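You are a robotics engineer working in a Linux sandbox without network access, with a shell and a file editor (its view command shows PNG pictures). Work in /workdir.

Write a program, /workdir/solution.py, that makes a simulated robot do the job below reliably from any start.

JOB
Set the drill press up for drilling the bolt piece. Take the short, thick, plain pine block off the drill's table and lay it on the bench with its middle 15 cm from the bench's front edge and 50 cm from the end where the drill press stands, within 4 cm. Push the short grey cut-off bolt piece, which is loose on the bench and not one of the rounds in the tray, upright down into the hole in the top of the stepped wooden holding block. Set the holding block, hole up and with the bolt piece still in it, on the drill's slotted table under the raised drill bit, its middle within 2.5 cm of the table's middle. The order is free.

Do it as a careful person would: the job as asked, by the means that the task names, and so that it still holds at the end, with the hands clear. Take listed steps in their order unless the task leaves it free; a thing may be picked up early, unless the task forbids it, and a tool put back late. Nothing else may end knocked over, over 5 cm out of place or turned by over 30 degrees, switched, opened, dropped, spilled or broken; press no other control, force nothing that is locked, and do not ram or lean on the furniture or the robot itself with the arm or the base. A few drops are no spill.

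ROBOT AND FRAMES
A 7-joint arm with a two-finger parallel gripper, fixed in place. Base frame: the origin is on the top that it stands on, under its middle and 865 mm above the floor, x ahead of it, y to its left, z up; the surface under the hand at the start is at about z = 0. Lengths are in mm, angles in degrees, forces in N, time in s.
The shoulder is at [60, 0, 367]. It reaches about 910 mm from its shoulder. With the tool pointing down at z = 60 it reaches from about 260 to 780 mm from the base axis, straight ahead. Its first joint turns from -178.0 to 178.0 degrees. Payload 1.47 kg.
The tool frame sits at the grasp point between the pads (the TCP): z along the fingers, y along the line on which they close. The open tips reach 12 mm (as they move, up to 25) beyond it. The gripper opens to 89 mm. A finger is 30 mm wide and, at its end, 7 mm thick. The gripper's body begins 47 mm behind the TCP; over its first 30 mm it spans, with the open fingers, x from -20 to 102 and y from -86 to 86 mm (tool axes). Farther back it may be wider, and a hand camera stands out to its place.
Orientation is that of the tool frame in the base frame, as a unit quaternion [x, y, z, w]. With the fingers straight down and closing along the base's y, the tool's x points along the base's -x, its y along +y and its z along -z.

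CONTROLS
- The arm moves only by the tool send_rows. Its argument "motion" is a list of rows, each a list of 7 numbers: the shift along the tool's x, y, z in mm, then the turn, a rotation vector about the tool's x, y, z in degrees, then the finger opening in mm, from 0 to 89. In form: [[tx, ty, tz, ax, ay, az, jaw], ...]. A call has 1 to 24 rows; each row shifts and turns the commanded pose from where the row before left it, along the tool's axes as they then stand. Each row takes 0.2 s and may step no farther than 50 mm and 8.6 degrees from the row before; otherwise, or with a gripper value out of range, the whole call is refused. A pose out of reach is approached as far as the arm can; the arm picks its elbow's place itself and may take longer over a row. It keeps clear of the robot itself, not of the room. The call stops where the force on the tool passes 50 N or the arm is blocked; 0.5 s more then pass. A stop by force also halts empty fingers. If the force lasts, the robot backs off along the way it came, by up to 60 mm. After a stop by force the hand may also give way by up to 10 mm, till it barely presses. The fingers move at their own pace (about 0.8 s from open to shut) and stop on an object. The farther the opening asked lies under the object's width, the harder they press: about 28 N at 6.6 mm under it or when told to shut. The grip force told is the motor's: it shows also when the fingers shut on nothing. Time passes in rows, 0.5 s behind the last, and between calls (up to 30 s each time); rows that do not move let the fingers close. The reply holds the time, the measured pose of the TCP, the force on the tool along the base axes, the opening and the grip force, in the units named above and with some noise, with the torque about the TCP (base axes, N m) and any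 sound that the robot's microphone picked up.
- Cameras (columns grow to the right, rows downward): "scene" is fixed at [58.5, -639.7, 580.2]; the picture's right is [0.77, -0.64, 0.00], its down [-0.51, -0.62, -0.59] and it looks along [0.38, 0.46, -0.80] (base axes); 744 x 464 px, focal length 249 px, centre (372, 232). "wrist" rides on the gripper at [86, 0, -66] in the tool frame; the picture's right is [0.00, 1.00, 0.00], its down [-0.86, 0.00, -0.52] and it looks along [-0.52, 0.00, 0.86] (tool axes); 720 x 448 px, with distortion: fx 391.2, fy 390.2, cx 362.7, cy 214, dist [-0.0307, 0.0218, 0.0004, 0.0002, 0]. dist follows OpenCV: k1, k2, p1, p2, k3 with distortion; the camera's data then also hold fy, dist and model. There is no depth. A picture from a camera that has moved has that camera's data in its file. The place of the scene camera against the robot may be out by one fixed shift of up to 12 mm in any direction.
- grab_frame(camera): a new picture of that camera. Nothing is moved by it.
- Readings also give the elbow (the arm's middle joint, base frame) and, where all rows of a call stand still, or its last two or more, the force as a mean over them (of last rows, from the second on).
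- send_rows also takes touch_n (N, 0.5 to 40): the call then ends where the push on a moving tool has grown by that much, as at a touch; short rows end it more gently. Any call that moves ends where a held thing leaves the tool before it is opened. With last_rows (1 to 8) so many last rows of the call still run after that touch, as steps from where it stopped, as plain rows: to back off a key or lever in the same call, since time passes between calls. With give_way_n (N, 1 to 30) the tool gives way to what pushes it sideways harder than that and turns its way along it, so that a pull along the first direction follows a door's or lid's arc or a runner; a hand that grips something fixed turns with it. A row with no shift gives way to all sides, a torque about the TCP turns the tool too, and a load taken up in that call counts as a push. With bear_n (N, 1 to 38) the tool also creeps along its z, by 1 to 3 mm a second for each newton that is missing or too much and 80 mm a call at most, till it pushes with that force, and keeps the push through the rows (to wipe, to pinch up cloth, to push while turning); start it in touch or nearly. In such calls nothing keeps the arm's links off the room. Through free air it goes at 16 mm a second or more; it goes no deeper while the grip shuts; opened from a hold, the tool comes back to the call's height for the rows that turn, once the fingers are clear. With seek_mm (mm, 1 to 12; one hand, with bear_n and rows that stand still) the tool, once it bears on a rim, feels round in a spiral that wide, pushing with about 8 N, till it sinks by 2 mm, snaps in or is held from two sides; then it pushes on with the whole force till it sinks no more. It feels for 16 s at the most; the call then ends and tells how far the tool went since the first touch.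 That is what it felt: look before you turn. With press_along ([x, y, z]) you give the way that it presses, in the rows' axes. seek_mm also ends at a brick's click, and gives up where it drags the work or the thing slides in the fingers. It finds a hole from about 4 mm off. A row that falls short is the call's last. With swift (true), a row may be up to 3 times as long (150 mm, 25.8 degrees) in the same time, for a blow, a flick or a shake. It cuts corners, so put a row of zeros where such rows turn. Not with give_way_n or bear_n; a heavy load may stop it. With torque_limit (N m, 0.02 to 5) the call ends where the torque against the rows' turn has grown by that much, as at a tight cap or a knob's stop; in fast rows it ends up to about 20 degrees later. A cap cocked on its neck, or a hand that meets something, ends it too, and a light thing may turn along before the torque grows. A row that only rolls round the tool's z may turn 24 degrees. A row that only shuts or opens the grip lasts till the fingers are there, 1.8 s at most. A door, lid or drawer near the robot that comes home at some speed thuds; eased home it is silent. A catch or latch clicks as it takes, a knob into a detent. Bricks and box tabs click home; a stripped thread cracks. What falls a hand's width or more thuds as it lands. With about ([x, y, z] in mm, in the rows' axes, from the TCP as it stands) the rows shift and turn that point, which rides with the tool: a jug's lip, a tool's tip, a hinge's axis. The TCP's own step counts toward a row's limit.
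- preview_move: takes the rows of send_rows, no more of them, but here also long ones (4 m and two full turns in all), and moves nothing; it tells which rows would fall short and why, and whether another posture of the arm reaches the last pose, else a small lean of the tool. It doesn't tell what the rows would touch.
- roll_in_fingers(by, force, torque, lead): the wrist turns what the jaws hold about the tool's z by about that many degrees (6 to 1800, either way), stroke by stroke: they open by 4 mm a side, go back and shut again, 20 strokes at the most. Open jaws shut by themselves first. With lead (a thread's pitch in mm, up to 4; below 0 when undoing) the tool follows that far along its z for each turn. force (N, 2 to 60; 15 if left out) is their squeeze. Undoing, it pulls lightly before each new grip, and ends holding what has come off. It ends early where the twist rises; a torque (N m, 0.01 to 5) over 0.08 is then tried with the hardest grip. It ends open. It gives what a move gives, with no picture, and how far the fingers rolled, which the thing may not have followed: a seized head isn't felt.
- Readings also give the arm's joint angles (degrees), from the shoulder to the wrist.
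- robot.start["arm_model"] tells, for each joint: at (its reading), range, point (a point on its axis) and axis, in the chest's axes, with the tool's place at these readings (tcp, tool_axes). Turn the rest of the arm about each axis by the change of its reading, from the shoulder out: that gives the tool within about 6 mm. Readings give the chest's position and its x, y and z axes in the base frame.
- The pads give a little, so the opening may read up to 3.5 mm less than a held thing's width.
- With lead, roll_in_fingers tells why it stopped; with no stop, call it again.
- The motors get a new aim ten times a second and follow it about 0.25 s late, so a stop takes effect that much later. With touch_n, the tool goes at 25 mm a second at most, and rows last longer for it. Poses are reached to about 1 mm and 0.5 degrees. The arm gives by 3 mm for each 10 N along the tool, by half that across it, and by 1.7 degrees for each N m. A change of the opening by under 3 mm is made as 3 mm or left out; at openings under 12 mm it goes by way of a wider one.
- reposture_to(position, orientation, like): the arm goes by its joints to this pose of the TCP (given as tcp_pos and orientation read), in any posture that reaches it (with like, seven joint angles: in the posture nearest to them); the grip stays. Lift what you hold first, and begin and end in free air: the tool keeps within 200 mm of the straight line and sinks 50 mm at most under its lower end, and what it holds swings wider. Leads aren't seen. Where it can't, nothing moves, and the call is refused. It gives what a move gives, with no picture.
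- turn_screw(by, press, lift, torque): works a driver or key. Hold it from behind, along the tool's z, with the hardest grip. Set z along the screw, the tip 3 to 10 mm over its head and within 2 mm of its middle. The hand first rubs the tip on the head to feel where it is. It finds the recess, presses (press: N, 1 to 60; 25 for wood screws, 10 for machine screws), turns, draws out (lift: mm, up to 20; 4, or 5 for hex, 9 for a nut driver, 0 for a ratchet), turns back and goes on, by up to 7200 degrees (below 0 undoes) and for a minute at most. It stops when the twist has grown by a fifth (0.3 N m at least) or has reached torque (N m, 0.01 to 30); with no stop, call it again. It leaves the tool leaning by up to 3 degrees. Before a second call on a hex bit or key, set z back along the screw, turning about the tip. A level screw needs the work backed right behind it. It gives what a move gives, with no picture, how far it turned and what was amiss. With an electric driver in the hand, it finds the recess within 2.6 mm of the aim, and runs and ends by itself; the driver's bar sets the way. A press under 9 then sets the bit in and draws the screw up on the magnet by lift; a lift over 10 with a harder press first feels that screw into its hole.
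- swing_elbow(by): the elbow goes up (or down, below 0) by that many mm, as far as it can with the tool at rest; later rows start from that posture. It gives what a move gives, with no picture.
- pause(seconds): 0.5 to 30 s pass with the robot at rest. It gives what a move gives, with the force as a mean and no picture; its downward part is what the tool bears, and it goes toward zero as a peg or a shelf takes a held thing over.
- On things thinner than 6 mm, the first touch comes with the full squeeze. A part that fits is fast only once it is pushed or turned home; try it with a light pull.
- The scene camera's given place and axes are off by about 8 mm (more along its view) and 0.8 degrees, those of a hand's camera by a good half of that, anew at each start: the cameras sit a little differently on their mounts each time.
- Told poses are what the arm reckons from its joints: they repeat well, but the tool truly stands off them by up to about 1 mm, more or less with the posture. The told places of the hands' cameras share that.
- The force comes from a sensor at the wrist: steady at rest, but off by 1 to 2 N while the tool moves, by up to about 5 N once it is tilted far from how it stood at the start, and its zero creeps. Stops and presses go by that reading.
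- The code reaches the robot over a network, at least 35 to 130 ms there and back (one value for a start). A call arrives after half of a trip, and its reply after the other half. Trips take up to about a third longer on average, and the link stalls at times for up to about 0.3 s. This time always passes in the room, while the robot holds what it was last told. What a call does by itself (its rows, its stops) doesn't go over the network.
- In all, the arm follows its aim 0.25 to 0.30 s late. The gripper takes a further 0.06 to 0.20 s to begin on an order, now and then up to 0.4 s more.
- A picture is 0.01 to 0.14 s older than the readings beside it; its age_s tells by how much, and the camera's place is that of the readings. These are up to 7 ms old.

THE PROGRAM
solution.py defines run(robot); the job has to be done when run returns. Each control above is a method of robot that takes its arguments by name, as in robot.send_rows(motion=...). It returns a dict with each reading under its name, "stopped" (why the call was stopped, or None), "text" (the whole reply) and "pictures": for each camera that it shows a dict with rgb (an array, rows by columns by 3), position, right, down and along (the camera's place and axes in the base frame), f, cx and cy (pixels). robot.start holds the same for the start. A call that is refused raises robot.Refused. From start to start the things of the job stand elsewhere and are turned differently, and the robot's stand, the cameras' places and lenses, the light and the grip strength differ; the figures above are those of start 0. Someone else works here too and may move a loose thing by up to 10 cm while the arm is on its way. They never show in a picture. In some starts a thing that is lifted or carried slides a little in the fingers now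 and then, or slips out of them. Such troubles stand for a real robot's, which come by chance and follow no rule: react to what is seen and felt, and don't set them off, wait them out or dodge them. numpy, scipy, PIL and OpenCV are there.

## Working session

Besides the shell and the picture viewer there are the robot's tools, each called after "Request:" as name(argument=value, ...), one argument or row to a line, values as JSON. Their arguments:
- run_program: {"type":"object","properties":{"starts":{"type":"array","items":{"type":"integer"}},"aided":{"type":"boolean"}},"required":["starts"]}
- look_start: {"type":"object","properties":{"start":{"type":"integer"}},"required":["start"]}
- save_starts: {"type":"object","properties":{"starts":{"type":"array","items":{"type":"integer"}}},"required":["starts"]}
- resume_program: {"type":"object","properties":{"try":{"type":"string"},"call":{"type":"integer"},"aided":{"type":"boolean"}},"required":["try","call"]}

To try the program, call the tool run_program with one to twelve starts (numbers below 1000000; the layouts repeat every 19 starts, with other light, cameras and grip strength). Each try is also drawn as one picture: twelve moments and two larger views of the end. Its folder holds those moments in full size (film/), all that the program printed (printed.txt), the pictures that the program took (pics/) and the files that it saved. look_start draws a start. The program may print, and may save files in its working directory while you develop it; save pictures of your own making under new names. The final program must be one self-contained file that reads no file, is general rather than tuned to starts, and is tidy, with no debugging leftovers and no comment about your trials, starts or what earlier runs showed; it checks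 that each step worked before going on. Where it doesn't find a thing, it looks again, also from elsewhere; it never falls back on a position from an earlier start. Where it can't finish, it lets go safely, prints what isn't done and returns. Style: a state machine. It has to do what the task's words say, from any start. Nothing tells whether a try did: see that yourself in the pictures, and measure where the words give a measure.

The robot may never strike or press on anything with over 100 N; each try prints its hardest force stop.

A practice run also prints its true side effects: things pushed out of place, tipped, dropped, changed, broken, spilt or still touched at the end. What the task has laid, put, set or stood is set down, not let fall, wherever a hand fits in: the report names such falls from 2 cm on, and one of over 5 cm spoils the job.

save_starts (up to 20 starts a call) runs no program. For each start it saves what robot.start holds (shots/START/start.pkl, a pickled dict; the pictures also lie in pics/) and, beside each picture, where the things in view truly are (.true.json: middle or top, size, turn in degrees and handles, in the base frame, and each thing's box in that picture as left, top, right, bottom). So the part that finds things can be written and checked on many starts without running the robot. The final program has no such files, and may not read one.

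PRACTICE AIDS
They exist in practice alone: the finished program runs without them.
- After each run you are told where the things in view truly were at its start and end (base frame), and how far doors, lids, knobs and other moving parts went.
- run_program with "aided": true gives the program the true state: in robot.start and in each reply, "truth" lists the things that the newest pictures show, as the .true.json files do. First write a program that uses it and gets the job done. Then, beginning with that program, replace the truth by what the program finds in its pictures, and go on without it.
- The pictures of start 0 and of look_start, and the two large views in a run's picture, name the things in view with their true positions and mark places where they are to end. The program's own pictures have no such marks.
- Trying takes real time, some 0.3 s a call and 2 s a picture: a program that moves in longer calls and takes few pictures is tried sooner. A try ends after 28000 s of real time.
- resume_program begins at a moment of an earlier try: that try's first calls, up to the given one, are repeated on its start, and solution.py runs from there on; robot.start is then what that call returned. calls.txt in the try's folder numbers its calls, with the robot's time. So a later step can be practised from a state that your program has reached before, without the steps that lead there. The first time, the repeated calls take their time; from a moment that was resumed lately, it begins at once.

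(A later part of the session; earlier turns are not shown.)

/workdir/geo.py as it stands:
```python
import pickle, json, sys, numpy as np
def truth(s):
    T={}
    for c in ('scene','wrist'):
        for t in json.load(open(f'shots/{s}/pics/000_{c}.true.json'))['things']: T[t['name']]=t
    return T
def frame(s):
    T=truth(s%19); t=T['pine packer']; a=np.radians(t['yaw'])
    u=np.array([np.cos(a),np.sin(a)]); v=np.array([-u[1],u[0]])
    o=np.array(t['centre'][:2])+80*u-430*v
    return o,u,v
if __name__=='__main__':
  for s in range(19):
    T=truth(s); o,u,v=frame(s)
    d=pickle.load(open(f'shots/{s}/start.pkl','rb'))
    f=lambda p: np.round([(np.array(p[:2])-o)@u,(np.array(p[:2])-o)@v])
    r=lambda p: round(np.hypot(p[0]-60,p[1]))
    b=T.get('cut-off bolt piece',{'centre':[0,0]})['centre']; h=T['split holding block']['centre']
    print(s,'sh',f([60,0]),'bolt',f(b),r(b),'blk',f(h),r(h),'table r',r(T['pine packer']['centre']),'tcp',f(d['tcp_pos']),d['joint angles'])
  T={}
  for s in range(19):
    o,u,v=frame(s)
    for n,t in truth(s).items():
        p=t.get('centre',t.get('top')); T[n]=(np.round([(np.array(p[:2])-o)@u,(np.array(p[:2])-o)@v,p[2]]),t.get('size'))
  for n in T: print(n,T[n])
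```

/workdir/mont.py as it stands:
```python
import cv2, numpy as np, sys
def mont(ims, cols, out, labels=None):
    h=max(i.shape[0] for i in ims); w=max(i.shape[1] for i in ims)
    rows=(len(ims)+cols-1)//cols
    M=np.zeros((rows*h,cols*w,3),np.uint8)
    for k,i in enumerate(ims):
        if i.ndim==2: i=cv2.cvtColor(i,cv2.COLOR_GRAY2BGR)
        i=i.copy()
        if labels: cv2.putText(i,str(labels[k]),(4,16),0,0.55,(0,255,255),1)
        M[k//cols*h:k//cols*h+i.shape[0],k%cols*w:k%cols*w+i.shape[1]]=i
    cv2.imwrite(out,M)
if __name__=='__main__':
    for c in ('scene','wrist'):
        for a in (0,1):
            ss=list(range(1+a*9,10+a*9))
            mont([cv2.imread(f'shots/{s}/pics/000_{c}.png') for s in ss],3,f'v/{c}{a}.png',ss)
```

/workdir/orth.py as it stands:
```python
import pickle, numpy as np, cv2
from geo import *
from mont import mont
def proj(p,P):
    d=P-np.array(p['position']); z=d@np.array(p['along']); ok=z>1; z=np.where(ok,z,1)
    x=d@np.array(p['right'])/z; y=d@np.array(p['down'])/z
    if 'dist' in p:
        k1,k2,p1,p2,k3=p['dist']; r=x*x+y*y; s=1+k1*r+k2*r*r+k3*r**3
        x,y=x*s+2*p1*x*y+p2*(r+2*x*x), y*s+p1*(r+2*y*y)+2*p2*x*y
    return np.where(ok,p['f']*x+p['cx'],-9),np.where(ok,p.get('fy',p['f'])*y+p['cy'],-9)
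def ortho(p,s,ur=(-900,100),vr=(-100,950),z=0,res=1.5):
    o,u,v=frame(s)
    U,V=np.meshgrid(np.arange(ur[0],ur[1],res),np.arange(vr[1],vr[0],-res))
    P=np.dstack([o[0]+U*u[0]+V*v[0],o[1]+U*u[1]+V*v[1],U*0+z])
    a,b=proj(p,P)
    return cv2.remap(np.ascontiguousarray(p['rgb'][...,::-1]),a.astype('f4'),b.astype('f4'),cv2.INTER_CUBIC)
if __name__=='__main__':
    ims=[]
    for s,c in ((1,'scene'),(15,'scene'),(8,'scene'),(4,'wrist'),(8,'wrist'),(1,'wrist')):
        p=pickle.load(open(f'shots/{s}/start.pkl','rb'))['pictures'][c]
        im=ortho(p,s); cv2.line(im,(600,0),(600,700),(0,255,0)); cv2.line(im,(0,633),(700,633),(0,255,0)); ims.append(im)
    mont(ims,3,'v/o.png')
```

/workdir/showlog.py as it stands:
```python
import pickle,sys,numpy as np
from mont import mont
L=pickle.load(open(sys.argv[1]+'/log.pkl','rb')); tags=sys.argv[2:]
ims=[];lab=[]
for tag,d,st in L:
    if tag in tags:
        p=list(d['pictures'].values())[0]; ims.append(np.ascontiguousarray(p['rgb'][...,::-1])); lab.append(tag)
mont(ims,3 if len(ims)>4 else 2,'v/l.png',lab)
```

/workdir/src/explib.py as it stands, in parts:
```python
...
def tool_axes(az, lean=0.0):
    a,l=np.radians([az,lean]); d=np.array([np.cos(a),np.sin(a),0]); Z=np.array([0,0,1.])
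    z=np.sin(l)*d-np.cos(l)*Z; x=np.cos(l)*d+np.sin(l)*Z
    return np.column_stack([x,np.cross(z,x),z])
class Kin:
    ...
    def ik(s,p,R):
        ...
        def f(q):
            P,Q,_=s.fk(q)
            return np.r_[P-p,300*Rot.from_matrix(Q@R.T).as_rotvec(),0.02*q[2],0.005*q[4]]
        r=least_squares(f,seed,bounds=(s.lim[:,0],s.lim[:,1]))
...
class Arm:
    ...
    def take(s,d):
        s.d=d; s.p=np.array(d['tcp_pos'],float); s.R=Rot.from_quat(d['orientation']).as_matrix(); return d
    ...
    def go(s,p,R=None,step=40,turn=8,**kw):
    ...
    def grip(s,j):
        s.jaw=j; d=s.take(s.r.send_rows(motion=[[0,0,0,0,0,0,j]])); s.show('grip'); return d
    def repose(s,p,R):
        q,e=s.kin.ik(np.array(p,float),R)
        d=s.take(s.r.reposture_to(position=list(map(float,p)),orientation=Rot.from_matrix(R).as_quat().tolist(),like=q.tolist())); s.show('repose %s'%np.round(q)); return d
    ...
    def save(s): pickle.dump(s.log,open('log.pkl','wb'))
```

View /workdir/v/z.png

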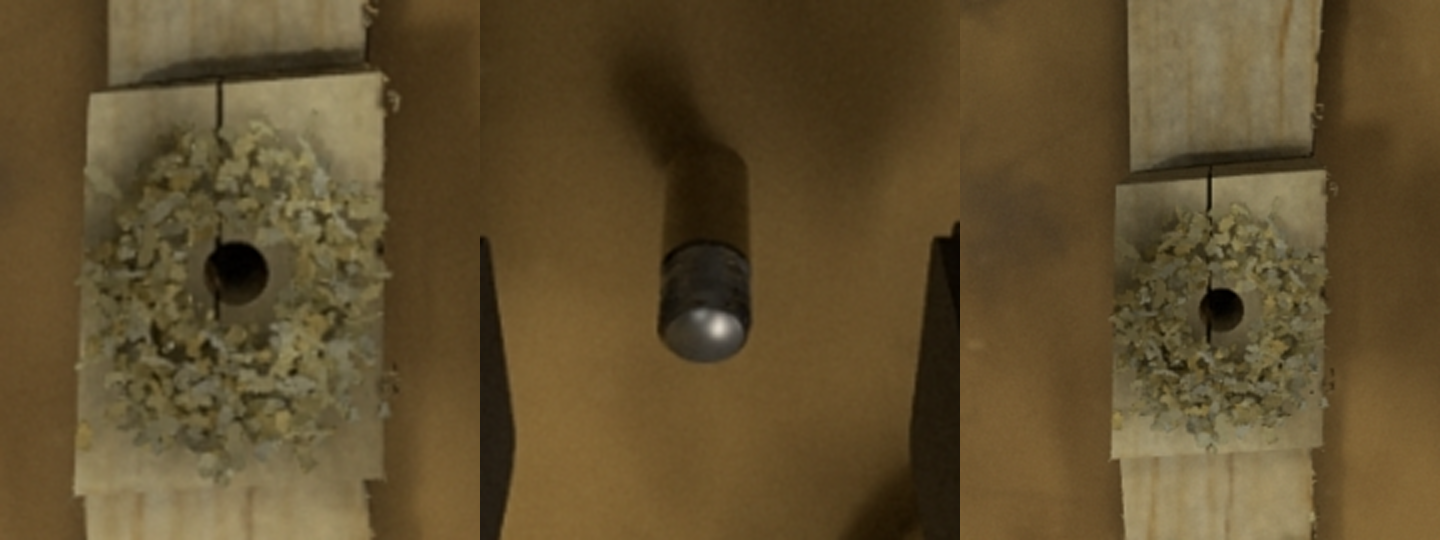

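```bash
cd /workdir; cat > iktab.py <<'E'
import sys; sys.path.insert(0,'src')
from explib import *; from geo import *
for s in (18,11,12,9,3,2,14,15):
    d=pickle.load(open(f'shots/{s}/start.pkl','rb')); K=Kin(d); o,u,v=frame(s); T=truth(s); yaw=T['pine packer']['yaw']
    B=lambda a,b,c:np.r_[o+a*u+b*v,c]
    h=np.array(T['split holding block']['centre']); h[:2]-=25*u; h[2]=35
    for lean in (45,50,55):
        out=[]
        for p in (B(-103,430,165),B(-105,450,176),B(-300,450,176),h,h+[0,0,140],B(-523,150,30)):
            q,e=K.ik(p,tool_axes(yaw,lean)); out.append('%s%s'%(np.round(q[[2,3,4,5]]).astype(int),'!%.0f'%e if e>1 else ''))
        print(s,lean,*out)
E
python3 iktab.py
cat > z.py <<'E'
import pickle,numpy as np,cv2
from orth import proj
from mont import mont
from scipy.spatial.transform import Rotation as Rot
ims=[]
for s in (3,5,4,8,15,16):
    d=pickle.load(open(f'shots/{s}/start.pkl','rb')); p=d['pictures']['scene']; R=Rot.from_quat(d['orientation']).as_matrix(); t=np.array(d['tcp_pos'])
    X,Z=np.meshgrid(np.arange(-125,125,.5),np.arange(-220,40,.5))
    a,b=proj(p,t+X[...,None]*R[:,0]+Z[...,None]*R[:,2])
    im=cv2.remap(np.ascontiguousarray(p['rgb'][...,::-1]),a.astype('f4'),b.astype('f4'),cv2.INTER_CUBIC)
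    for x in range(-100,101,50): cv2.line(im,((x+125)*2,0),((x+125)*2,600),(0,255,0))
    for z in range(-200,1,50): cv2.line(im,(0,(z+220)*2),(600,(z+220)*2),(0,255,0))
    ims.append(im); print(s,np.round(R.T@(p['position']-t)))
mont(ims,3,'v/z.png')
E
python3 z.py
```

```text
18 45 [ -4 106  67 -21] [-22 108  58 -13] [   0  139 -118   22] [  0 148 -24 -63] [  0 148 138  19] [-34 175 148  75]
18 50 [ -2 111  48 -29] [ -2 108  57 -28] [   0  141 -125   28] [  0 146 -25 -71] [-87 154  44 -80] [-34 175 149  89]
18 55 [ -1 113  40 -37] [ -1 111  46 -35] [   0  143 -129   35] [ -8 146 154  57] [  0 153 146  34] [-33 174 150 103]
11 45 [ -4 106  67 -21] [-22 108  58 -13] [   0  139 -118   22] [  1 137 -36 -52] [  0 139 121  21] [-34 175 148  75]
11 50 [ -2 111  48 -29] [ -2 108  57 -28] [   0  141 -125   28] [  0 136 -37 -59] [  0 141 127  27] [-34 175 149  89]
11 55 [ -1 113  40 -37] [ -1 111  46 -35] [   0  143 -129   35] [  0 135 143  49] [  0 143 132  34] [-32 174 150 103]
12 45 [-22 102  35  -9] [ -3  93 -86   9] [   0  131 -118   19] [  0 145 -20 -60] [ -1 143 143  17] [-25 168 152  63]
12 50 [ -3  97  58 -22] [ -1  91  75 -23] [   0  132 -126   25] [  0 143 -21 -68] [  0 158 -28 -50] [-27 170 153  75]
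12 55 [ -2 101  44 -30] [ -2  98  52 -29] [   0  134 -132   31] [  0 141 -22 -76] [  0 158 -27 -60] [-28 170 153  88]
9 45 [ -5  79 -63  10] [ -5  78 -60  12] [  -1  118 -105   19] [  1 131 -28 -48] [ -1 129 128  16] [  0 162 -12 -91]
9 50 [ -4  77 -86  11] [ -4  77 -81  12] [   0  119 -115   24] [ -1 125 150  36] [ -1 131 136  22] [ 10 160 -16 -95]
9 55 [-28  83  50 -12] [  -3   77 -100   14] [   0  121 -123   29] [  0 128 -29 -63] [ -1 134 141  29] [ 17 158 -25 -95]
3 45 [ -5  79 -63  10] [ -5  78 -60  12] [  -1  118 -105   19] [   3  131 -168   32] [  0 154  15 -38] [  0 162 -12 -91]
3 50 [ -4  77 -86  11] [ -4  77 -81  12] [   0  119 -115   24] [  0 140  10 -66] [  0 155  13 -48] [ 10 160 -16 -95]
3 55 [-29  83  50 -12] [  -3   76 -100   14] [   0  121 -123   29] [  0 138  10 -73] [  0 155  12 -58] [ 17 158 -25 -95]
2 45 [ -4  64 -43  14] [ -4  62 -42  16] [ -1 109 -99  16] [  2  98 -29 -27] [ 10 107 -47 -15] [  0 157  -9 -80]
2 50 [ -5  64 -62  11] [ -5  63 -59  13] [   0  109 -112   20] [  1  99 -26 -35] [  3 109 -39 -25] [  0 155 -10 -88]
2 55 [-34  72   8  -5] [ -5  62 -80  12] [ -1 112  57 -39] [  1  98 -24 -42] [  1 111 -31 -33] [  3 152 -13 -95]
14 45 [ -4  63 -43  14] [ -4  62 -42  16] [ -1 109 -99  16] [  0 130 -12 -48] [  1 141 -18 -32] [  0 157  -9 -80]
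14 50 [ -5  64 -62  11] [ -5  63 -59  13] [   0  109 -112   20] [  0 129 -12 -56] [  0 142 -16 -41] [  0 155 -10 -88]
14 55 [-34  72   8  -5] [ -5  62 -79  12] [ -1 112  57 -39] [  0 128 -12 -63] [  0 143 -15 -50] [  3 152 -13 -95]
15 45 [ -3  49 -31  19] [ -3  46 -31  21] [ -2 103 -95  14] [  1  96 -13 -25] [  4 107 -21 -14] [  0 153 -10 -73]
15 50 [ -4  51 -46  13] [ -4  50 -45  15] [  0 102  71 -29] [  1  96 -12 -32] [  2 108 -17 -23] [  0 151 -11 -82]
15 55 [ -5  51 -65  10] [ -5  50 -62  12] [ -1 106  57 -36] [  0  95 -11 -40] [  1 109 -14 -31] [  0 148 -12 -89]
3 [  46. -395. -373.]
5 [ 178. -366. -372.]
4 [  41. -325. -292.]
8 [ 143.  773. -340.]
15 [  332. -1005.  -377.]
16 [ 170. -441. -304.]
```

View /workdir/v/z.png

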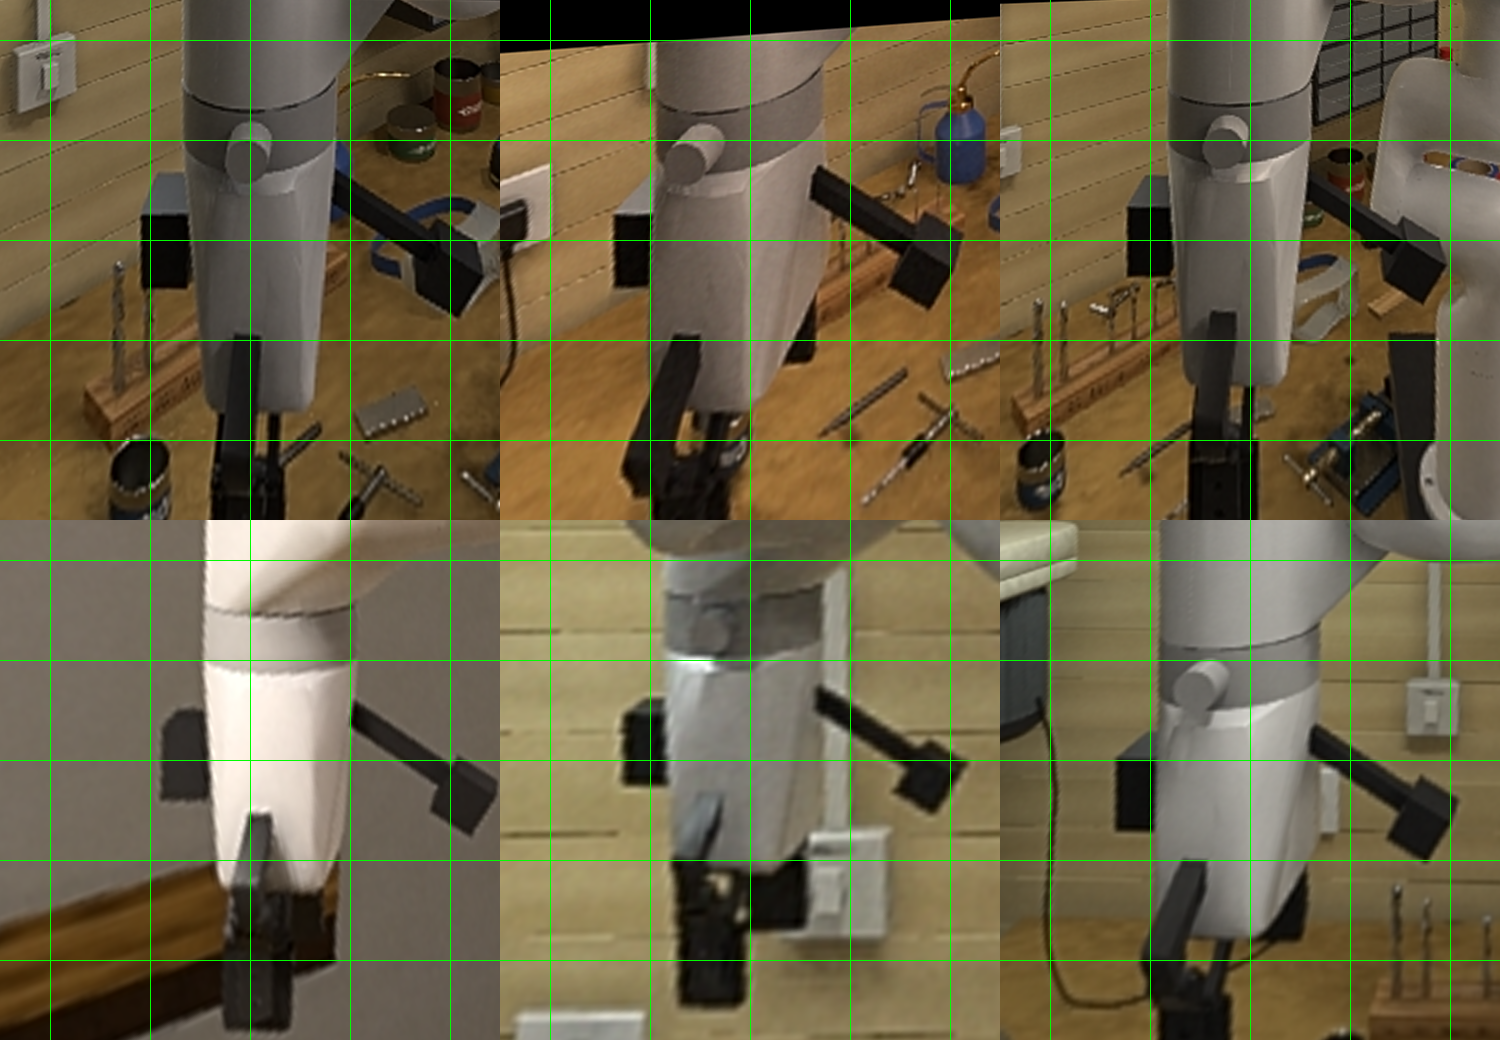

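```bash
cd /workdir; sed -i 's/0.02\*q\[2\],0.005\*q\[4\]/0.02*q[2],0.02*q[4]/' src/explib.py
cat > src/exp2.py <<'E'
def run(robot):
    A=Arm(robot); T={t['name']:t for t in robot.start['truth']}
    def pic(tag,cam='wrist'):
        d=A.pic(tag,cam); T.update({t['name']:t for t in d['truth']})
        print('PIC',tag,[(t['name'][:9],t['centre'],t['yaw'],t['tilt']) for t in d['truth'] if t['name'] in ('pine packer','cut-off bolt piece','split holding block')])
    t=T['pine packer']; yaw=t['yaw']; a=np.radians(yaw); u=np.array([np.cos(a),np.sin(a),0]); v=np.array([-u[1],u[0],0]); Z=np.array([0,0,1.])
    o=np.array(t['centre'])+80*u-430*v; o[2]=0
    B=lambda a,b,c:o+a*u+b*v+c*Z
    xy=lambda n:np.array(T[n].get('centre',T[n].get('top')))*[1,1,0]
    sh=np.array([60,0,0.])
    try:
        A.repose(sh+400*u+400*Z,tool_axes(yaw,35)); pic('s0')
        D=tool_axes(yaw,0); A.jaw=35
        A.go(xy('cut-off bolt piece')+90*Z,D); pic('b0')
        A.go(xy('cut-off bolt piece')+65*Z,D); pic('b1'); b=xy('cut-off bolt piece')
        A.go(b+65*Z,D); A.go(b+41*Z,D,touch_n=6); pic('b2'); A.grip(0); pic('b3')
        A.go(b+100*Z,D); pic('b4'); h=xy('holding block bore')
        A.go(h+100*Z,D); pic('i0'); h=xy('holding block bore')
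        A.go(h+92*Z,D); pic('i1')
        A.go(h+72*Z,D,step=2,touch_n=3); print(A.d['text']); pic('i2')
        if A.d['stopped']:
            A.take(robot.send_rows(motion=[[0,0,0,0,0,0,0]]*4,bear_n=12,seek_mm=4)); print(A.d['text']); pic('i3')
        A.grip(30); A.go(A.p+25*Z,D); pic('i4'); A.grip(0)
        A.go(h+60*Z,D,step=2,touch_n=4);
        for i in range(4):
            A.go(h+60*Z,D,step=2,touch_n=9); pic('p')
        A.go(h+110*Z,D); A.grip(70); pic('i5')
        L=tool_axes(yaw,52)
        A.go(B(-260,430,230),L); pic('t0'); p=xy('pine packer')
        A.go(p-100*u+175*Z,L); pic('t1'); p=xy('pine packer')
        A.go(p-27*u+164*Z,L,touch_n=8); pic('t2'); pic('sc0','scene'); A.grip(0); pic('t3')
        A.go(A.p+10*Z,L); A.go(B(-260,430,174),L); pic('t4')
        A.go(B(-280,410,110),tool_axes(yaw+30,52))
        L2=tool_axes(yaw+90,52)
        A.go(B(-500,150-27,110),L2); pic('t5'); pic('sc1','scene')
        A.go(B(-500,150-27,40),L2); A.go(B(-500,150-27,20),L2,step=3,touch_n=4); A.grip(70); A.go(A.p+100*Z); pic('t6')
        h=xy('split holding block')
        A.repose(h+150*Z,tool_axes(yaw,31)); pic('h0'); h=xy('split holding block')
        A.go(h-28*u+90*Z,L); pic('h1'); h=xy('split holding block')
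        A.go(h-28*u+90*Z,L); A.go(h-28*u+35*Z,L,touch_n=8); pic('h2'); pic('sc2','scene'); A.grip(0); pic('h3')
        A.go(A.p+50*Z,L); pic('h4')
        A.go(B(-300,450,35+141),L); pic('h5'); pic('sc3','scene')
        A.go(B(-200,450,35+140),L,touch_n=8); pic('h6')
        A.go(B(-108,450,35+140),L,touch_n=8); pic('h7'); pic('sc4','scene')
        A.go(A.p-15*Z,L,step=2,touch_n=4); A.grip(72); pic('h8')
        A.go(B(-260,450,200),L); pic('h9')
    finally: A.save()
E
cat src/explib.py src/exp2.py > solution.py
```

```text
(no output)
```

Request:
run_program(
  starts=[5],
  aided=true,
)

```text
start 5: the program ran to its end; ended at 88 s after 83 calls; force stops 0; side effects: none; picture: runs/003_start5/film.png
truly, at the start (base frame, mm): pine packer middle [764.0, -367.0, 151.0], turned -45.0 degrees; workbench top [184.0, 240.0, 0.0], turned -45.0 degrees; cut-off bolt piece middle [530.0, -147.0, 14.0], turned 165.0 degrees; holding block bore top [435.0, -385.0, 23.0], turned -45.0 degrees; split holding block middle [432.0, -381.0, 23.0], turned -45.0 degrees; top of the drill table top [778.0, -353.0, 135.0], turned -45.0 degrees; quill lock lever middle [716.0, -348.0, 407.0], turned to 90.0 degrees (shut 0.0, open 90.0); start button middle [733.0, -394.0, 424.0], slid to -0.0 (shut 0.0, open 4.0); clamp screw middle [443.0, -209.0, 13.0], turned to -0.0 degrees (shut -6120.0, open 10440.0); clamp pad middle [376.0, -142.0, 12.0], slid to 0.0 (shut -34.0, open 58.0); speed dial middle [742.0, -413.0, 454.0], turned to -0.0 degrees (shut 0.0, open 220.0); stop button middle [762.0, -419.0, 424.0], slid to -0.0 (shut 0.0, open 4.0); rusty screw clamp middle [394.0, -108.0, 12.0], turned -45.0 degrees; chuck collar middle [787.0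, -360.0, 350.0], turned to -0.0 degrees (shut 0.0, open 360.0); chuck sleeve middle [787.0, -360.0, 326.0], turned to 0.0 degrees (shut -290.0, open 700.0); 9.5 mm drill bit middle [787.0, -360.0, 260.0], turned -45.0 degrees
truly, at the end (base frame, mm): pine packer middle [268.0, -269.0, 16.0], turned 45.0 degrees; workbench top [184.0, 240.0, 0.0], turned -45.0 degrees; holding block bore top [781.0, -357.0, 158.0], turned -45.0 degrees; split holding block middle [777.0, -353.0, 158.0], turned -45.0 degrees; top of the drill table top [778.0, -353.0, 135.0], turned -45.0 degrees; drill table middle [794.0, -333.0, 126.0], turned to -0.0 degrees (shut 0.0, open 60.0); 9.5 mm drill bit middle [787.0, -360.0, 260.0], turned -45.0 degrees; aluminium round middle [644.0, -173.0, 9.0], turned 57.0 degrees; aluminium round middle [681.0, -144.0, 9.0], turned 145.0 degrees; brass round middle [663.0, -117.0, 9.0], turned 37.0 degrees; brass round middle [625.0, -112.0, 9.0], turned 115.0 degrees; stock tray middle [629.0, -120.0, 8.0], turned -45.0 degrees; chuck sleeve middle [787.0, -360.0, 326.0], turned to 0.0 degrees (shut -290.0, open 700.0); table collar middle [870.0, -261.0, 108.0], slid to -0.0 (shut 0.0, open 130.0); chuck collar middle [787.0, -360.0, 350.0], turned to -0.0 degrees (shut 0.0, open 360.0); steel round middle [608.0, -86.0, 9.0], turned 30.0 degrees
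truly, parts that move: quill lock lever turns from 0 (shut) to 90 (open) degrees: 90 at the start, 90 to 90 on the way, 90 at the end; start button slides from 0 (shut) to 4 (open) mm: -0 at the start, -0 to -0 on the way, -0 at the end; clamp screw turns from -6120 (shut) to 10440 (open) degrees: -0 at the start, -0 to -0 on the way, 0 at the end; clamp pad slides from -34 (shut) to 58 (open) mm: 0 at the start, 0 to 0 on the way, 0 at the end; speed dial turns from 0 (shut) to 220 (open) degrees: -0 at the start, -0 to -0 on the way, -0 at the end; stop button slides from 0 (shut) to 4 (open) mm: -0 at the start, -0 to -0 on the way, -0 at the end; chuck collar turns from 0 (shut) to 360 (open) degrees: -0 at the start, -0 to -0 on the way, -0 at the end; chuck sleeve turns from -290 (shut) to 700 (open) degrees: 0 at the start, 0 to 0 on the way, 0 at the end
 16.0], 45.0, 0), ('cut-off b', [435.0, -385.0, 36.0], 169.0, 0), ('split hol', [432.0, -381.0, 23.0], -44.0, 0)]
go err 1.1 0.22 70.1 [412.7, -359.3, 84.6] F [-0.6, 0.4, -1.2] T [0.02, -0.05, 0.01] gap 49.1 24.3 q [-45.7, 47.1, -0.2, 143.7, -0.7, -62.7, -0.3] None
PIC h4 [('pine pack', [268.0, -269.0, 16.0], 45.0, 0), ('cut-off b', [435.0, -384.0, 86.0], 169.0, 0), ('split hol', [432.0, -380.0, 74.0], -44.0, 0)]
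go err 2.2 0.32 73.1 [623.1, -199.4, 176.3] F [-0.7, 0.7, -1.6] T [-0.05, -0.07, 0.0] gap 49.1 24.9 q [-5.7, 38.4, 5.1, 120.2, 61.2, -41.2, -26.3] None
PIC h5 [('pine pack', [268.0, -269.0, 16.0], 45.0, 0), ('cut-off b', [645.0, -224.0, 178.0], -167.0, 0), ('split hol', [642.0, -220.0, 166.0], -45.0, 0)]
PIC sc3 [('pine pack', [268.0, -269.0, 16.0], 45.0, 0), ('cut-off b', [645.0, -224.0, 178.0], -167.0, 0), ('split hol', [642.0, -220.0, 166.0], -45.0, 0)]
go err 0.7 0.12 78.5 [693.3, -267.6, 175.6] F [-0.6, 0.6, -1.5] T [-0.03, -0.06, 0.0] gap 49.1 24.5 q [-6.9, 48.5, -1.2, 97.3, 70.1, -29.9, -41.4] None
PIC h6 [('pine pack', [268.0, -269.0, 16.0], 45.0, 0), ('cut-off b', [716.0, -292.0, 177.0], -167.0, 0), ('split hol', [712.0, -288.0, 165.0], -44.0, 0)]
go err 0.3 0.16 82.8 [758.2, -332.9, 174.8] F [-0.5, 0.5, -1.1] T [0.01, -0.02, 0.01] gap 49.1 24.8 q [-19.4, 72.0, 16.3, 43.3, 105.9, -35.0, -102.7] None
PIC h7 [('pine pack', [268.0, -269.0, 16.0], 45.0, 0), ('cut-off b', [780.0, -358.0, 176.0], -167.0, 0), ('split hol', [777.0, -353.0, 164.0], -44.0, 0)]
PIC sc4 [('pine pack', [268.0, -269.0, 16.0], 45.0, 0), ('cut-off b', [780.0, -358.0, 176.0], -167.0, 0), ('split hol', [777.0, -353.0, 163.0], -44.0, 0)]
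go err 9.7 0.28 84.7 [758.9, -333.3, 169.5] F [-1.1, 0.9, 0.8] T [0.05, -0.06, 0.03] gap 49.1 24.7 q [-19.2, 72.5, 15.7, 43.5, 105.2, -34.5, -101.4] stopped in row 6: the force on the tool changed by as much as was asked; the commanded pose now lies on the row's line, as far along as the tool got
grip 85.9 [758.9, -333.2, 169.5] F [-0.6, 0.4, 0.2] T [-0.02, -0.06, 0.02] gap 72.5 0.0 q [-19.2, 72.5, 15.7, 43.5, 105.2, -34.5, -101.5] None
PIC h8 [('pine pack', [268.0, -269.0, 16.0], 45.0, 0), ('cut-off b', [781.0, -358.0, 171.0], -167.0, 0), ('split hol', [777.0, -354.0, 158.0], -44.0, 0)]
go err 1.7 0.29 87.6 [650.2, -225.8, 201.6] F [-0.7, 0.8, 0.2] T [-0.04, -0.08, 0.02] gap 72.5 0.1 q [37.5, 54.2, -52.1, 105.0, 122.7, -2.4, -65.3] None
PIC h9 [('pine pack', [268.0, -269.0, 16.0], 45.0, 0), ('split hol', [777.0, -353.0, 158.0], -45.0, 0)]
```

```bash
cd /workdir; grep -v '^\(chest\|elbow\|joint\|orient\|wrist_t\|grasp_f\|finger\|t:\)' runs/003_start5/printed.txt | sed 's/the force on the tool changed.*/TOUCH/; s/\.0\b//g; s/, /,/g' | cut -c1-190 | head -72; python3 showlog.py runs/003_start5 b3 i1 i2 i5 t2 sc0 h2 h7 sc4
```

```text
repose [-45. -40.  -0. 154.   0.  31.  -0.] 3.6 [342.4,-282.6,399.4] F [-0.2,0.1,0.3] T [0,-0.02,0] gap 88.8 0.1 q [-44.4,-40.1,-0.6,153.8,-1.2,31.4,0.9] None
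PIC s0 [('pine pack',[764,-367,151],-45,0),('cut-off b',[530,-147,14],165,0),('split hol',[432,-381,23],-45,0)]
go err 2 0.37 6.2 [531.6,-147.1,91.2] F [-0.1,0.3,0.6] T [-0.05,-0.02,0] gap 35.3 0.1 q [-35.1,29.5,17.1,122.7,-17.2,29.7,40] None
PIC b0 [('pine pack',[764,-367,151],-45,0),('cut-off b',[530,-147,14],165,0),('split hol',[432,-381,23],-45,0)]
go err 0.9 0.47 7 [530.7,-146.5,65.4] F [0.7,0.8,-0.5] T [-0.08,0.09,0.01] gap 35.3 0 q [-35.2,33.6,16.8,121.7,-20.5,27.5,41.8] None
PIC b1 [('pine pack',[764,-367,151],-45,0),('cut-off b',[530,-147,14],165,0),('split hol',[432,-381,23],-45,0)]
go err 1.2 0.29 7.9 [528.9,-147.4,64.9] F [0,0.1,-0.2] T [-0.01,0.01,0] gap 35.3 0 q [-35.2,33.4,16.6,122,-20.3,27.3,42.1] None
go err 1 0.27 9.4 [530.6,-146.4,40.4] F [0.3,-0.1,0] T [0.03,0.04,0] gap 35.3 0 q [-33.4,37.1,14.5,121.1,-21.8,23.9,43.4] None
PIC b2 [('pine pack',[764,-367,151],-45,0),('cut-off b',[530,-147,14],165,0),('split hol',[432,-381,23],-45,0)]
grip 10.8 [530.7,-146.3,40.4] F [0.1,-0.1,0] T [0.03,0.02,0] gap 9.2 24.9 q [-33.4,37.1,14.5,121.1,-21.8,23.9,43.4] None
PIC b3 [('pine pack',[764,-367,151],-45,0),('cut-off b',[531,-147,14],165,0),('split hol',[432,-381,23],-45,0)]
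go err 0.9 0.48 11.9 [529.4,-147.6,100.4] F [0.2,0,-0.3] T [0,0.03,0] gap 9.2 24.8 q [-37.2,28.2,19.1,123,-16.5,31.2,39.1] None
PIC b4 [('pine pack',[764,-367,151],-45,0),('cut-off b',[530,-147,74],165,0),('split hol',[432,-381,23],-45,0)]
go err 1.9 0.35 13.9 [436.5,-386,100.7] F [0.5,0.4,0] T [-0.05,0.05,-0.01] gap 9.2 25 q [-60.4,34.1,15.2,111.9,-14.3,35.7,8.7] None
PIC i0 [('pine pack',[764,-367,151],-45,0),('cut-off b',[436,-386,74],166,1),('split hol',[432,-381,23],-45,0)]
go err 0.9 0.25 14.7 [434.6,-384.2,91.9] F [0.1,0.1,-0.1] T [0,0.02,0.01] gap 9.2 24.5 q [-60,34.9,14.6,112.4,-14.7,34.4,9.1] None
PIC i1 [('pine pack',[764,-367,151],-45,0),('cut-off b',[434,-385,65],166,1),('split hol',[432,-381,23],-45,0)]
go err 15.1 0.34 16.3 [435,-385.3,87.1] F [0.2,0.1,0.3] T [-0.01,0.02,0] gap 9.2 25.2 q [-59.8,35.6,14.3,112.1,-14.9,33.9,9.2] stopped in row 5: TOUCH
tcp_pos: [435,-385.3,87.1]
force: [0.2,0.1,0.3]
stopped in row 5: TOUCH
PIC i2 [('pine pack',[764,-367,151],-45,0),('cut-off b',[435,-386,60],166,1),('split hol',[432,-381,23],-45,0)]
tcp_pos: [436.5,-384.4,71.7]
force: [0.2,-0.1,0.4]
mean force: [-1.39,1.07,6.65]
the tool went since the first touch: [0.9,0.9,-15.4]
stopped in row 4: it sank and bears again,or is held from two sides; the commanded pose is now the measured one
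PIC i3 [('pine pack',[764,-367,151],-45,0),('cut-off b',[436,-385,45],166,1),('split hol',[432,-380,23],-45,0)]
grip 22.7 [436.4,-384.3,71.6] F [0.4,0,0] T [0.02,0.06,0] gap 30.4 0.1 q [-58.6,37.8,13.2,111.4,-15.1,32.6,9.9] None
go err 0.7 0.21 23.5 [436.2,-383.9,96.1] F [0.1,0.5,-0.4] T [-0.06,0.03,-0.01] gap 30.4 0 q [-59.2,34.5,14.1,112,-13.8,35.3,9] None
PIC i4 [('pine pack',[764,-367,151],-45,0),('cut-off b',[435,-384,36],167,0),('split hol',[432,-380,23],-45,0)]
grip 24.7 [436.6,-384.6,96.7] F [0.2,0.2,-0.2] T [-0.01,0.03,0] gap 0 17.9 q [-59.2,34.5,14.1,111.9,-13.8,35.3,9] None
go err 13.7 0.21 28.1 [436.1,-385.5,73.6] F [0.1,0.2,0.9] T [0.02,0.02,0] gap 0 19.1 q [-58.4,37.5,12.9,111.3,-14.6,32.8,9.4] stopped in row 14: TOUCH
go err 13.8 0.35 29.5 [436.6,-385.9,73.7] F [0.2,0.3,0.3] T [-0.02,0.03,-0.01] gap 0 18.7 q [-58.4,37.6,12.9,111.2,-14.6,32.8,8.9] stopped in row 4: TOUCH
PIC p [('pine pack',[764,-367,151],-45,0),('split hol',[432,-380,23],-45,0)]
go err 14 0.45 31 [436.5,-385.9,73.9] F [0.3,0.3,0] T [-0.04,0.04,0.01] gap 0 18.2 q [-58.4,37.5,12.9,111.4,-14.5,32.5,8.8] stopped in row 4: TOUCH
PIC p [('pine pack',[764,-367,151],-45,0),('split hol',[433,-380,23],-45,0)]
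go err 13.8 0.12 32.5 [436.4,-386,73.7] F [0,0.2,0.7] T [0.02,0.01,-0.01] gap 0 18 q [-58.3,37.5,12.7,111.4,-14.3,32.6,9.1] stopped in row 5: TOUCH
PIC p [('pine pack',[764,-367,151],-45,0),('split hol',[433,-380,23],-45,0)]
go err 13.7 0.12 33.9 [436.8,-386.2,73.5] F [0.6,-0.1,0.6] T [0.02,0.07,-0.01] gap 0 17.9 q [-58.2,37.5,12.6,111.3,-14.1,32.6,9] stopped in row 4: TOUCH
PIC p [('pine pack',[764,-367,151],-45,0),('split hol',[433,-380,23],-45,0)]
go err 1.6 0.12 34.9 [434.1,-383.8,110.6] F [0,0.1,0.2] T [0,0.02,0] gap 0 18.2 q [-59.1,32.1,13.8,112.9,-12.3,36.2,7.8] None
grip 36.5 [434.1,-383.6,110.2] F [0,0.2,0.2] T [-0.01,0.02,0] gap 69.9 0 q [-59.1,32.2,13.8,112.9,-12.3,36.3,7.8] None
PIC i5 [('pine pack',[764,-367,151],-45,0),('cut-off b',[436,-384,36],168,0),('split hol',[433,-380,23],-45,0)]
go err 2.8 0.24 39.3 [636.5,-242.2,228.7] F [-0.3,0.4,0.2] T [-0.01,-0.02,-0.02] gap 69.9 0 q [36.2,46.3,-67.1,124.9,-36.7,-18,80.8] None
PIC t0 [('pine pack',[764,-367,151],-45,0),('cut-off b',[436,-384,36],168,0),('split hol',[433,-380,23],-45,0)]
go err 2.6 0.16 41.4 [694.7,-294.5,176.3] F [-0.3,0.2,-0.2] T [-0.03,-0.06,0] gap 69.9 0 q [17.5,56.8,-54.1,106.2,-34.3,-17.1,80.8] None
PIC t1 [('pine pack',[764,-367,151],-45,0),('split hol',[433,-380,23],-45,0)]
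go err 0.8 0.16 45 [744.6,-348.6,164.3] F [-0.3,0.4,0.1] T [-0.02,-0.05,0] gap 69.9 0.1 q [-0.8,60.3,-39.4,86.2,-36.6,-8.6,75.5] None
PIC t2 [('pine pack',[764,-367,151],-45,0),('split hol',[433,-380,23],-45,0)]
PIC sc0 [('pine pack',[764,-367,151],-45,0),('split hol',[433,-380,23],-45,0)]
grip 46.8 [744.7,-348.3,164.5] F [-0.4,0.8,0.1] T [-0.01,-0.06,-0.01] gap 44.7 24.4 q [-1,60.2,-39.3,86.3,-36.8,-9.2,75.2] None
PIC t3 [('pine pack',[764,-367,151],-45,0),('split hol',[433,-380,23],-45,0)]
go err 1.7 0.23 47.6 [744,-347.6,173.1] F [-0.3,0.5,-0.9] T [-0.05,-0.06,-0.01] gap 44.7 24.8 q [-1,58.6,-38.7,87,-37,-8,74.7] None
go err 1.7 0.31 49.8 [638.1,-240.6,174.5] F [-0.2,0.5,-0.4] T [-0.02,-0.02,-0.02] gap 44.7 25.3 q [35.2,58.5,-65.8,123.4,-32.3,-24.5,86.4] None
PIC t4 [('pine pack',[657,-259,161],-45,0),('split hol',[433,-380,23],-45,0)]
go err 0.6 0.37 51.2 [608.7,-239.5,110.5] F [-0.3,0.8,-0.2] T [-0.05,0.01,-0.09] gap 44.7 24.9 q [19.3,76.8,-63.8,119.6,-31.4,-67,70.2] None
go err 1.6 0.27 53.8 [249.1,-288.4,109.6] F [0.4,0.4,0.3] T [-0.1,0.11,-0.01] gap 44.7 24.8 q [-52,66.1,-41.7,106.3,-111.2,-91.6,-2.7] None
PIC t5 [('pine pack',[268,-270,96],45,0),('split hol',[433,-380,23],-45,0)]
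PIC sc1 [('pine pack',[267,-270,96],45,0),('split hol',[433,-380,23],-45,0)]
go err 0.6 0.39 55 [249.7,-287.1,39.4] F [0.3,0.7,0.4] T [-0.14,0.11,-0.05] gap 44.7 25 q [-63,71.6,-28.5,98.7,-113.9,-81.4,-1.5] None
go err 10 0.45 56.7 [249.7,-287.4,30] F [-0.1,0.7,1.7] T [-0.12,0.07,-0.03] gap 44.7 24.6 q [-63.2,73.6,-28.3,96.7,-113.6,-81.6,-0.8] stopped in row 6: TOUCH
grip 57.9 [249.7,-287.4,30] F [0.3,0.7,1] T [-0.13,0.11,-0.04] gap 69.9 0 q [-63.2,73.6,-28.3,96.7,-113.7,-81.5,-0.8] None
go err 1.2 0.34 59.1 [250.1,-286.3,130.4] F [0.5,0.4,0.3] T [-0.06,0.07,0] gap 69.9 0 q [-61.6,56.5,-29.5,106.8,-121.3,-83.1,4.4] None
PIC t6 [('pine pack',[268,-269,16],45,0),('split hol',[433,-380,23],-45,0)]
repose [-47.  21.   1. 140.  -0. -12.  -0.] 62.3 [433.2,-379.7,149.5] F [-0.1,0.1,-0.1] T [-0.02,-0.04,0] gap 69.9 0 q [-46.4,21.4,-0.1,139.6,-4.2,-11.9,2.8] None
PIC h0 [('pine pack',[268,-269,16],45,0),('cut-off b',[436,-384,36],168,0),('split hol',[433,-380,23],-45,0)]
go err 1.3 0.27 63.7 [413.6,-361,90.9] F [-0.5,0.3,0.1] T [-0.01,-0.05,0.02] gap 69.9 0.1 q [-46.2,45.9,0.2,144.1,-0.6,-62.1,-0.7] None
PIC h1 [('pine pack',[268,-269,16],45,0),('cut-off b',[436,-384,36],168,0),('split hol',[433,-380,23],-45,0)]
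go err 0.5 0.15 64.5 [412.9,-360,89.7] F [-0.6,0.5,0.3] T [-0.02,-0.06,0.01] gap 69.9 0 q [-46.5,45.9,0.4,144.2,-1.1,-62,-0.4] None
go err 0.2 0.21 67.3 [413.2,-360.3,34.8] F [-0.4,0.4,0.2] T [-0.02,-0.03,0] gap 69.9 0 q [-46.2,57.9,0.1,136.9,-1.1,-66.7,-0.3] None
PIC h2 [('pine pack',[268,-269,16],45,0),('cut-off b',[436,-384,36],168,0),('split hol',[433,-380,23],-45,0)]
```

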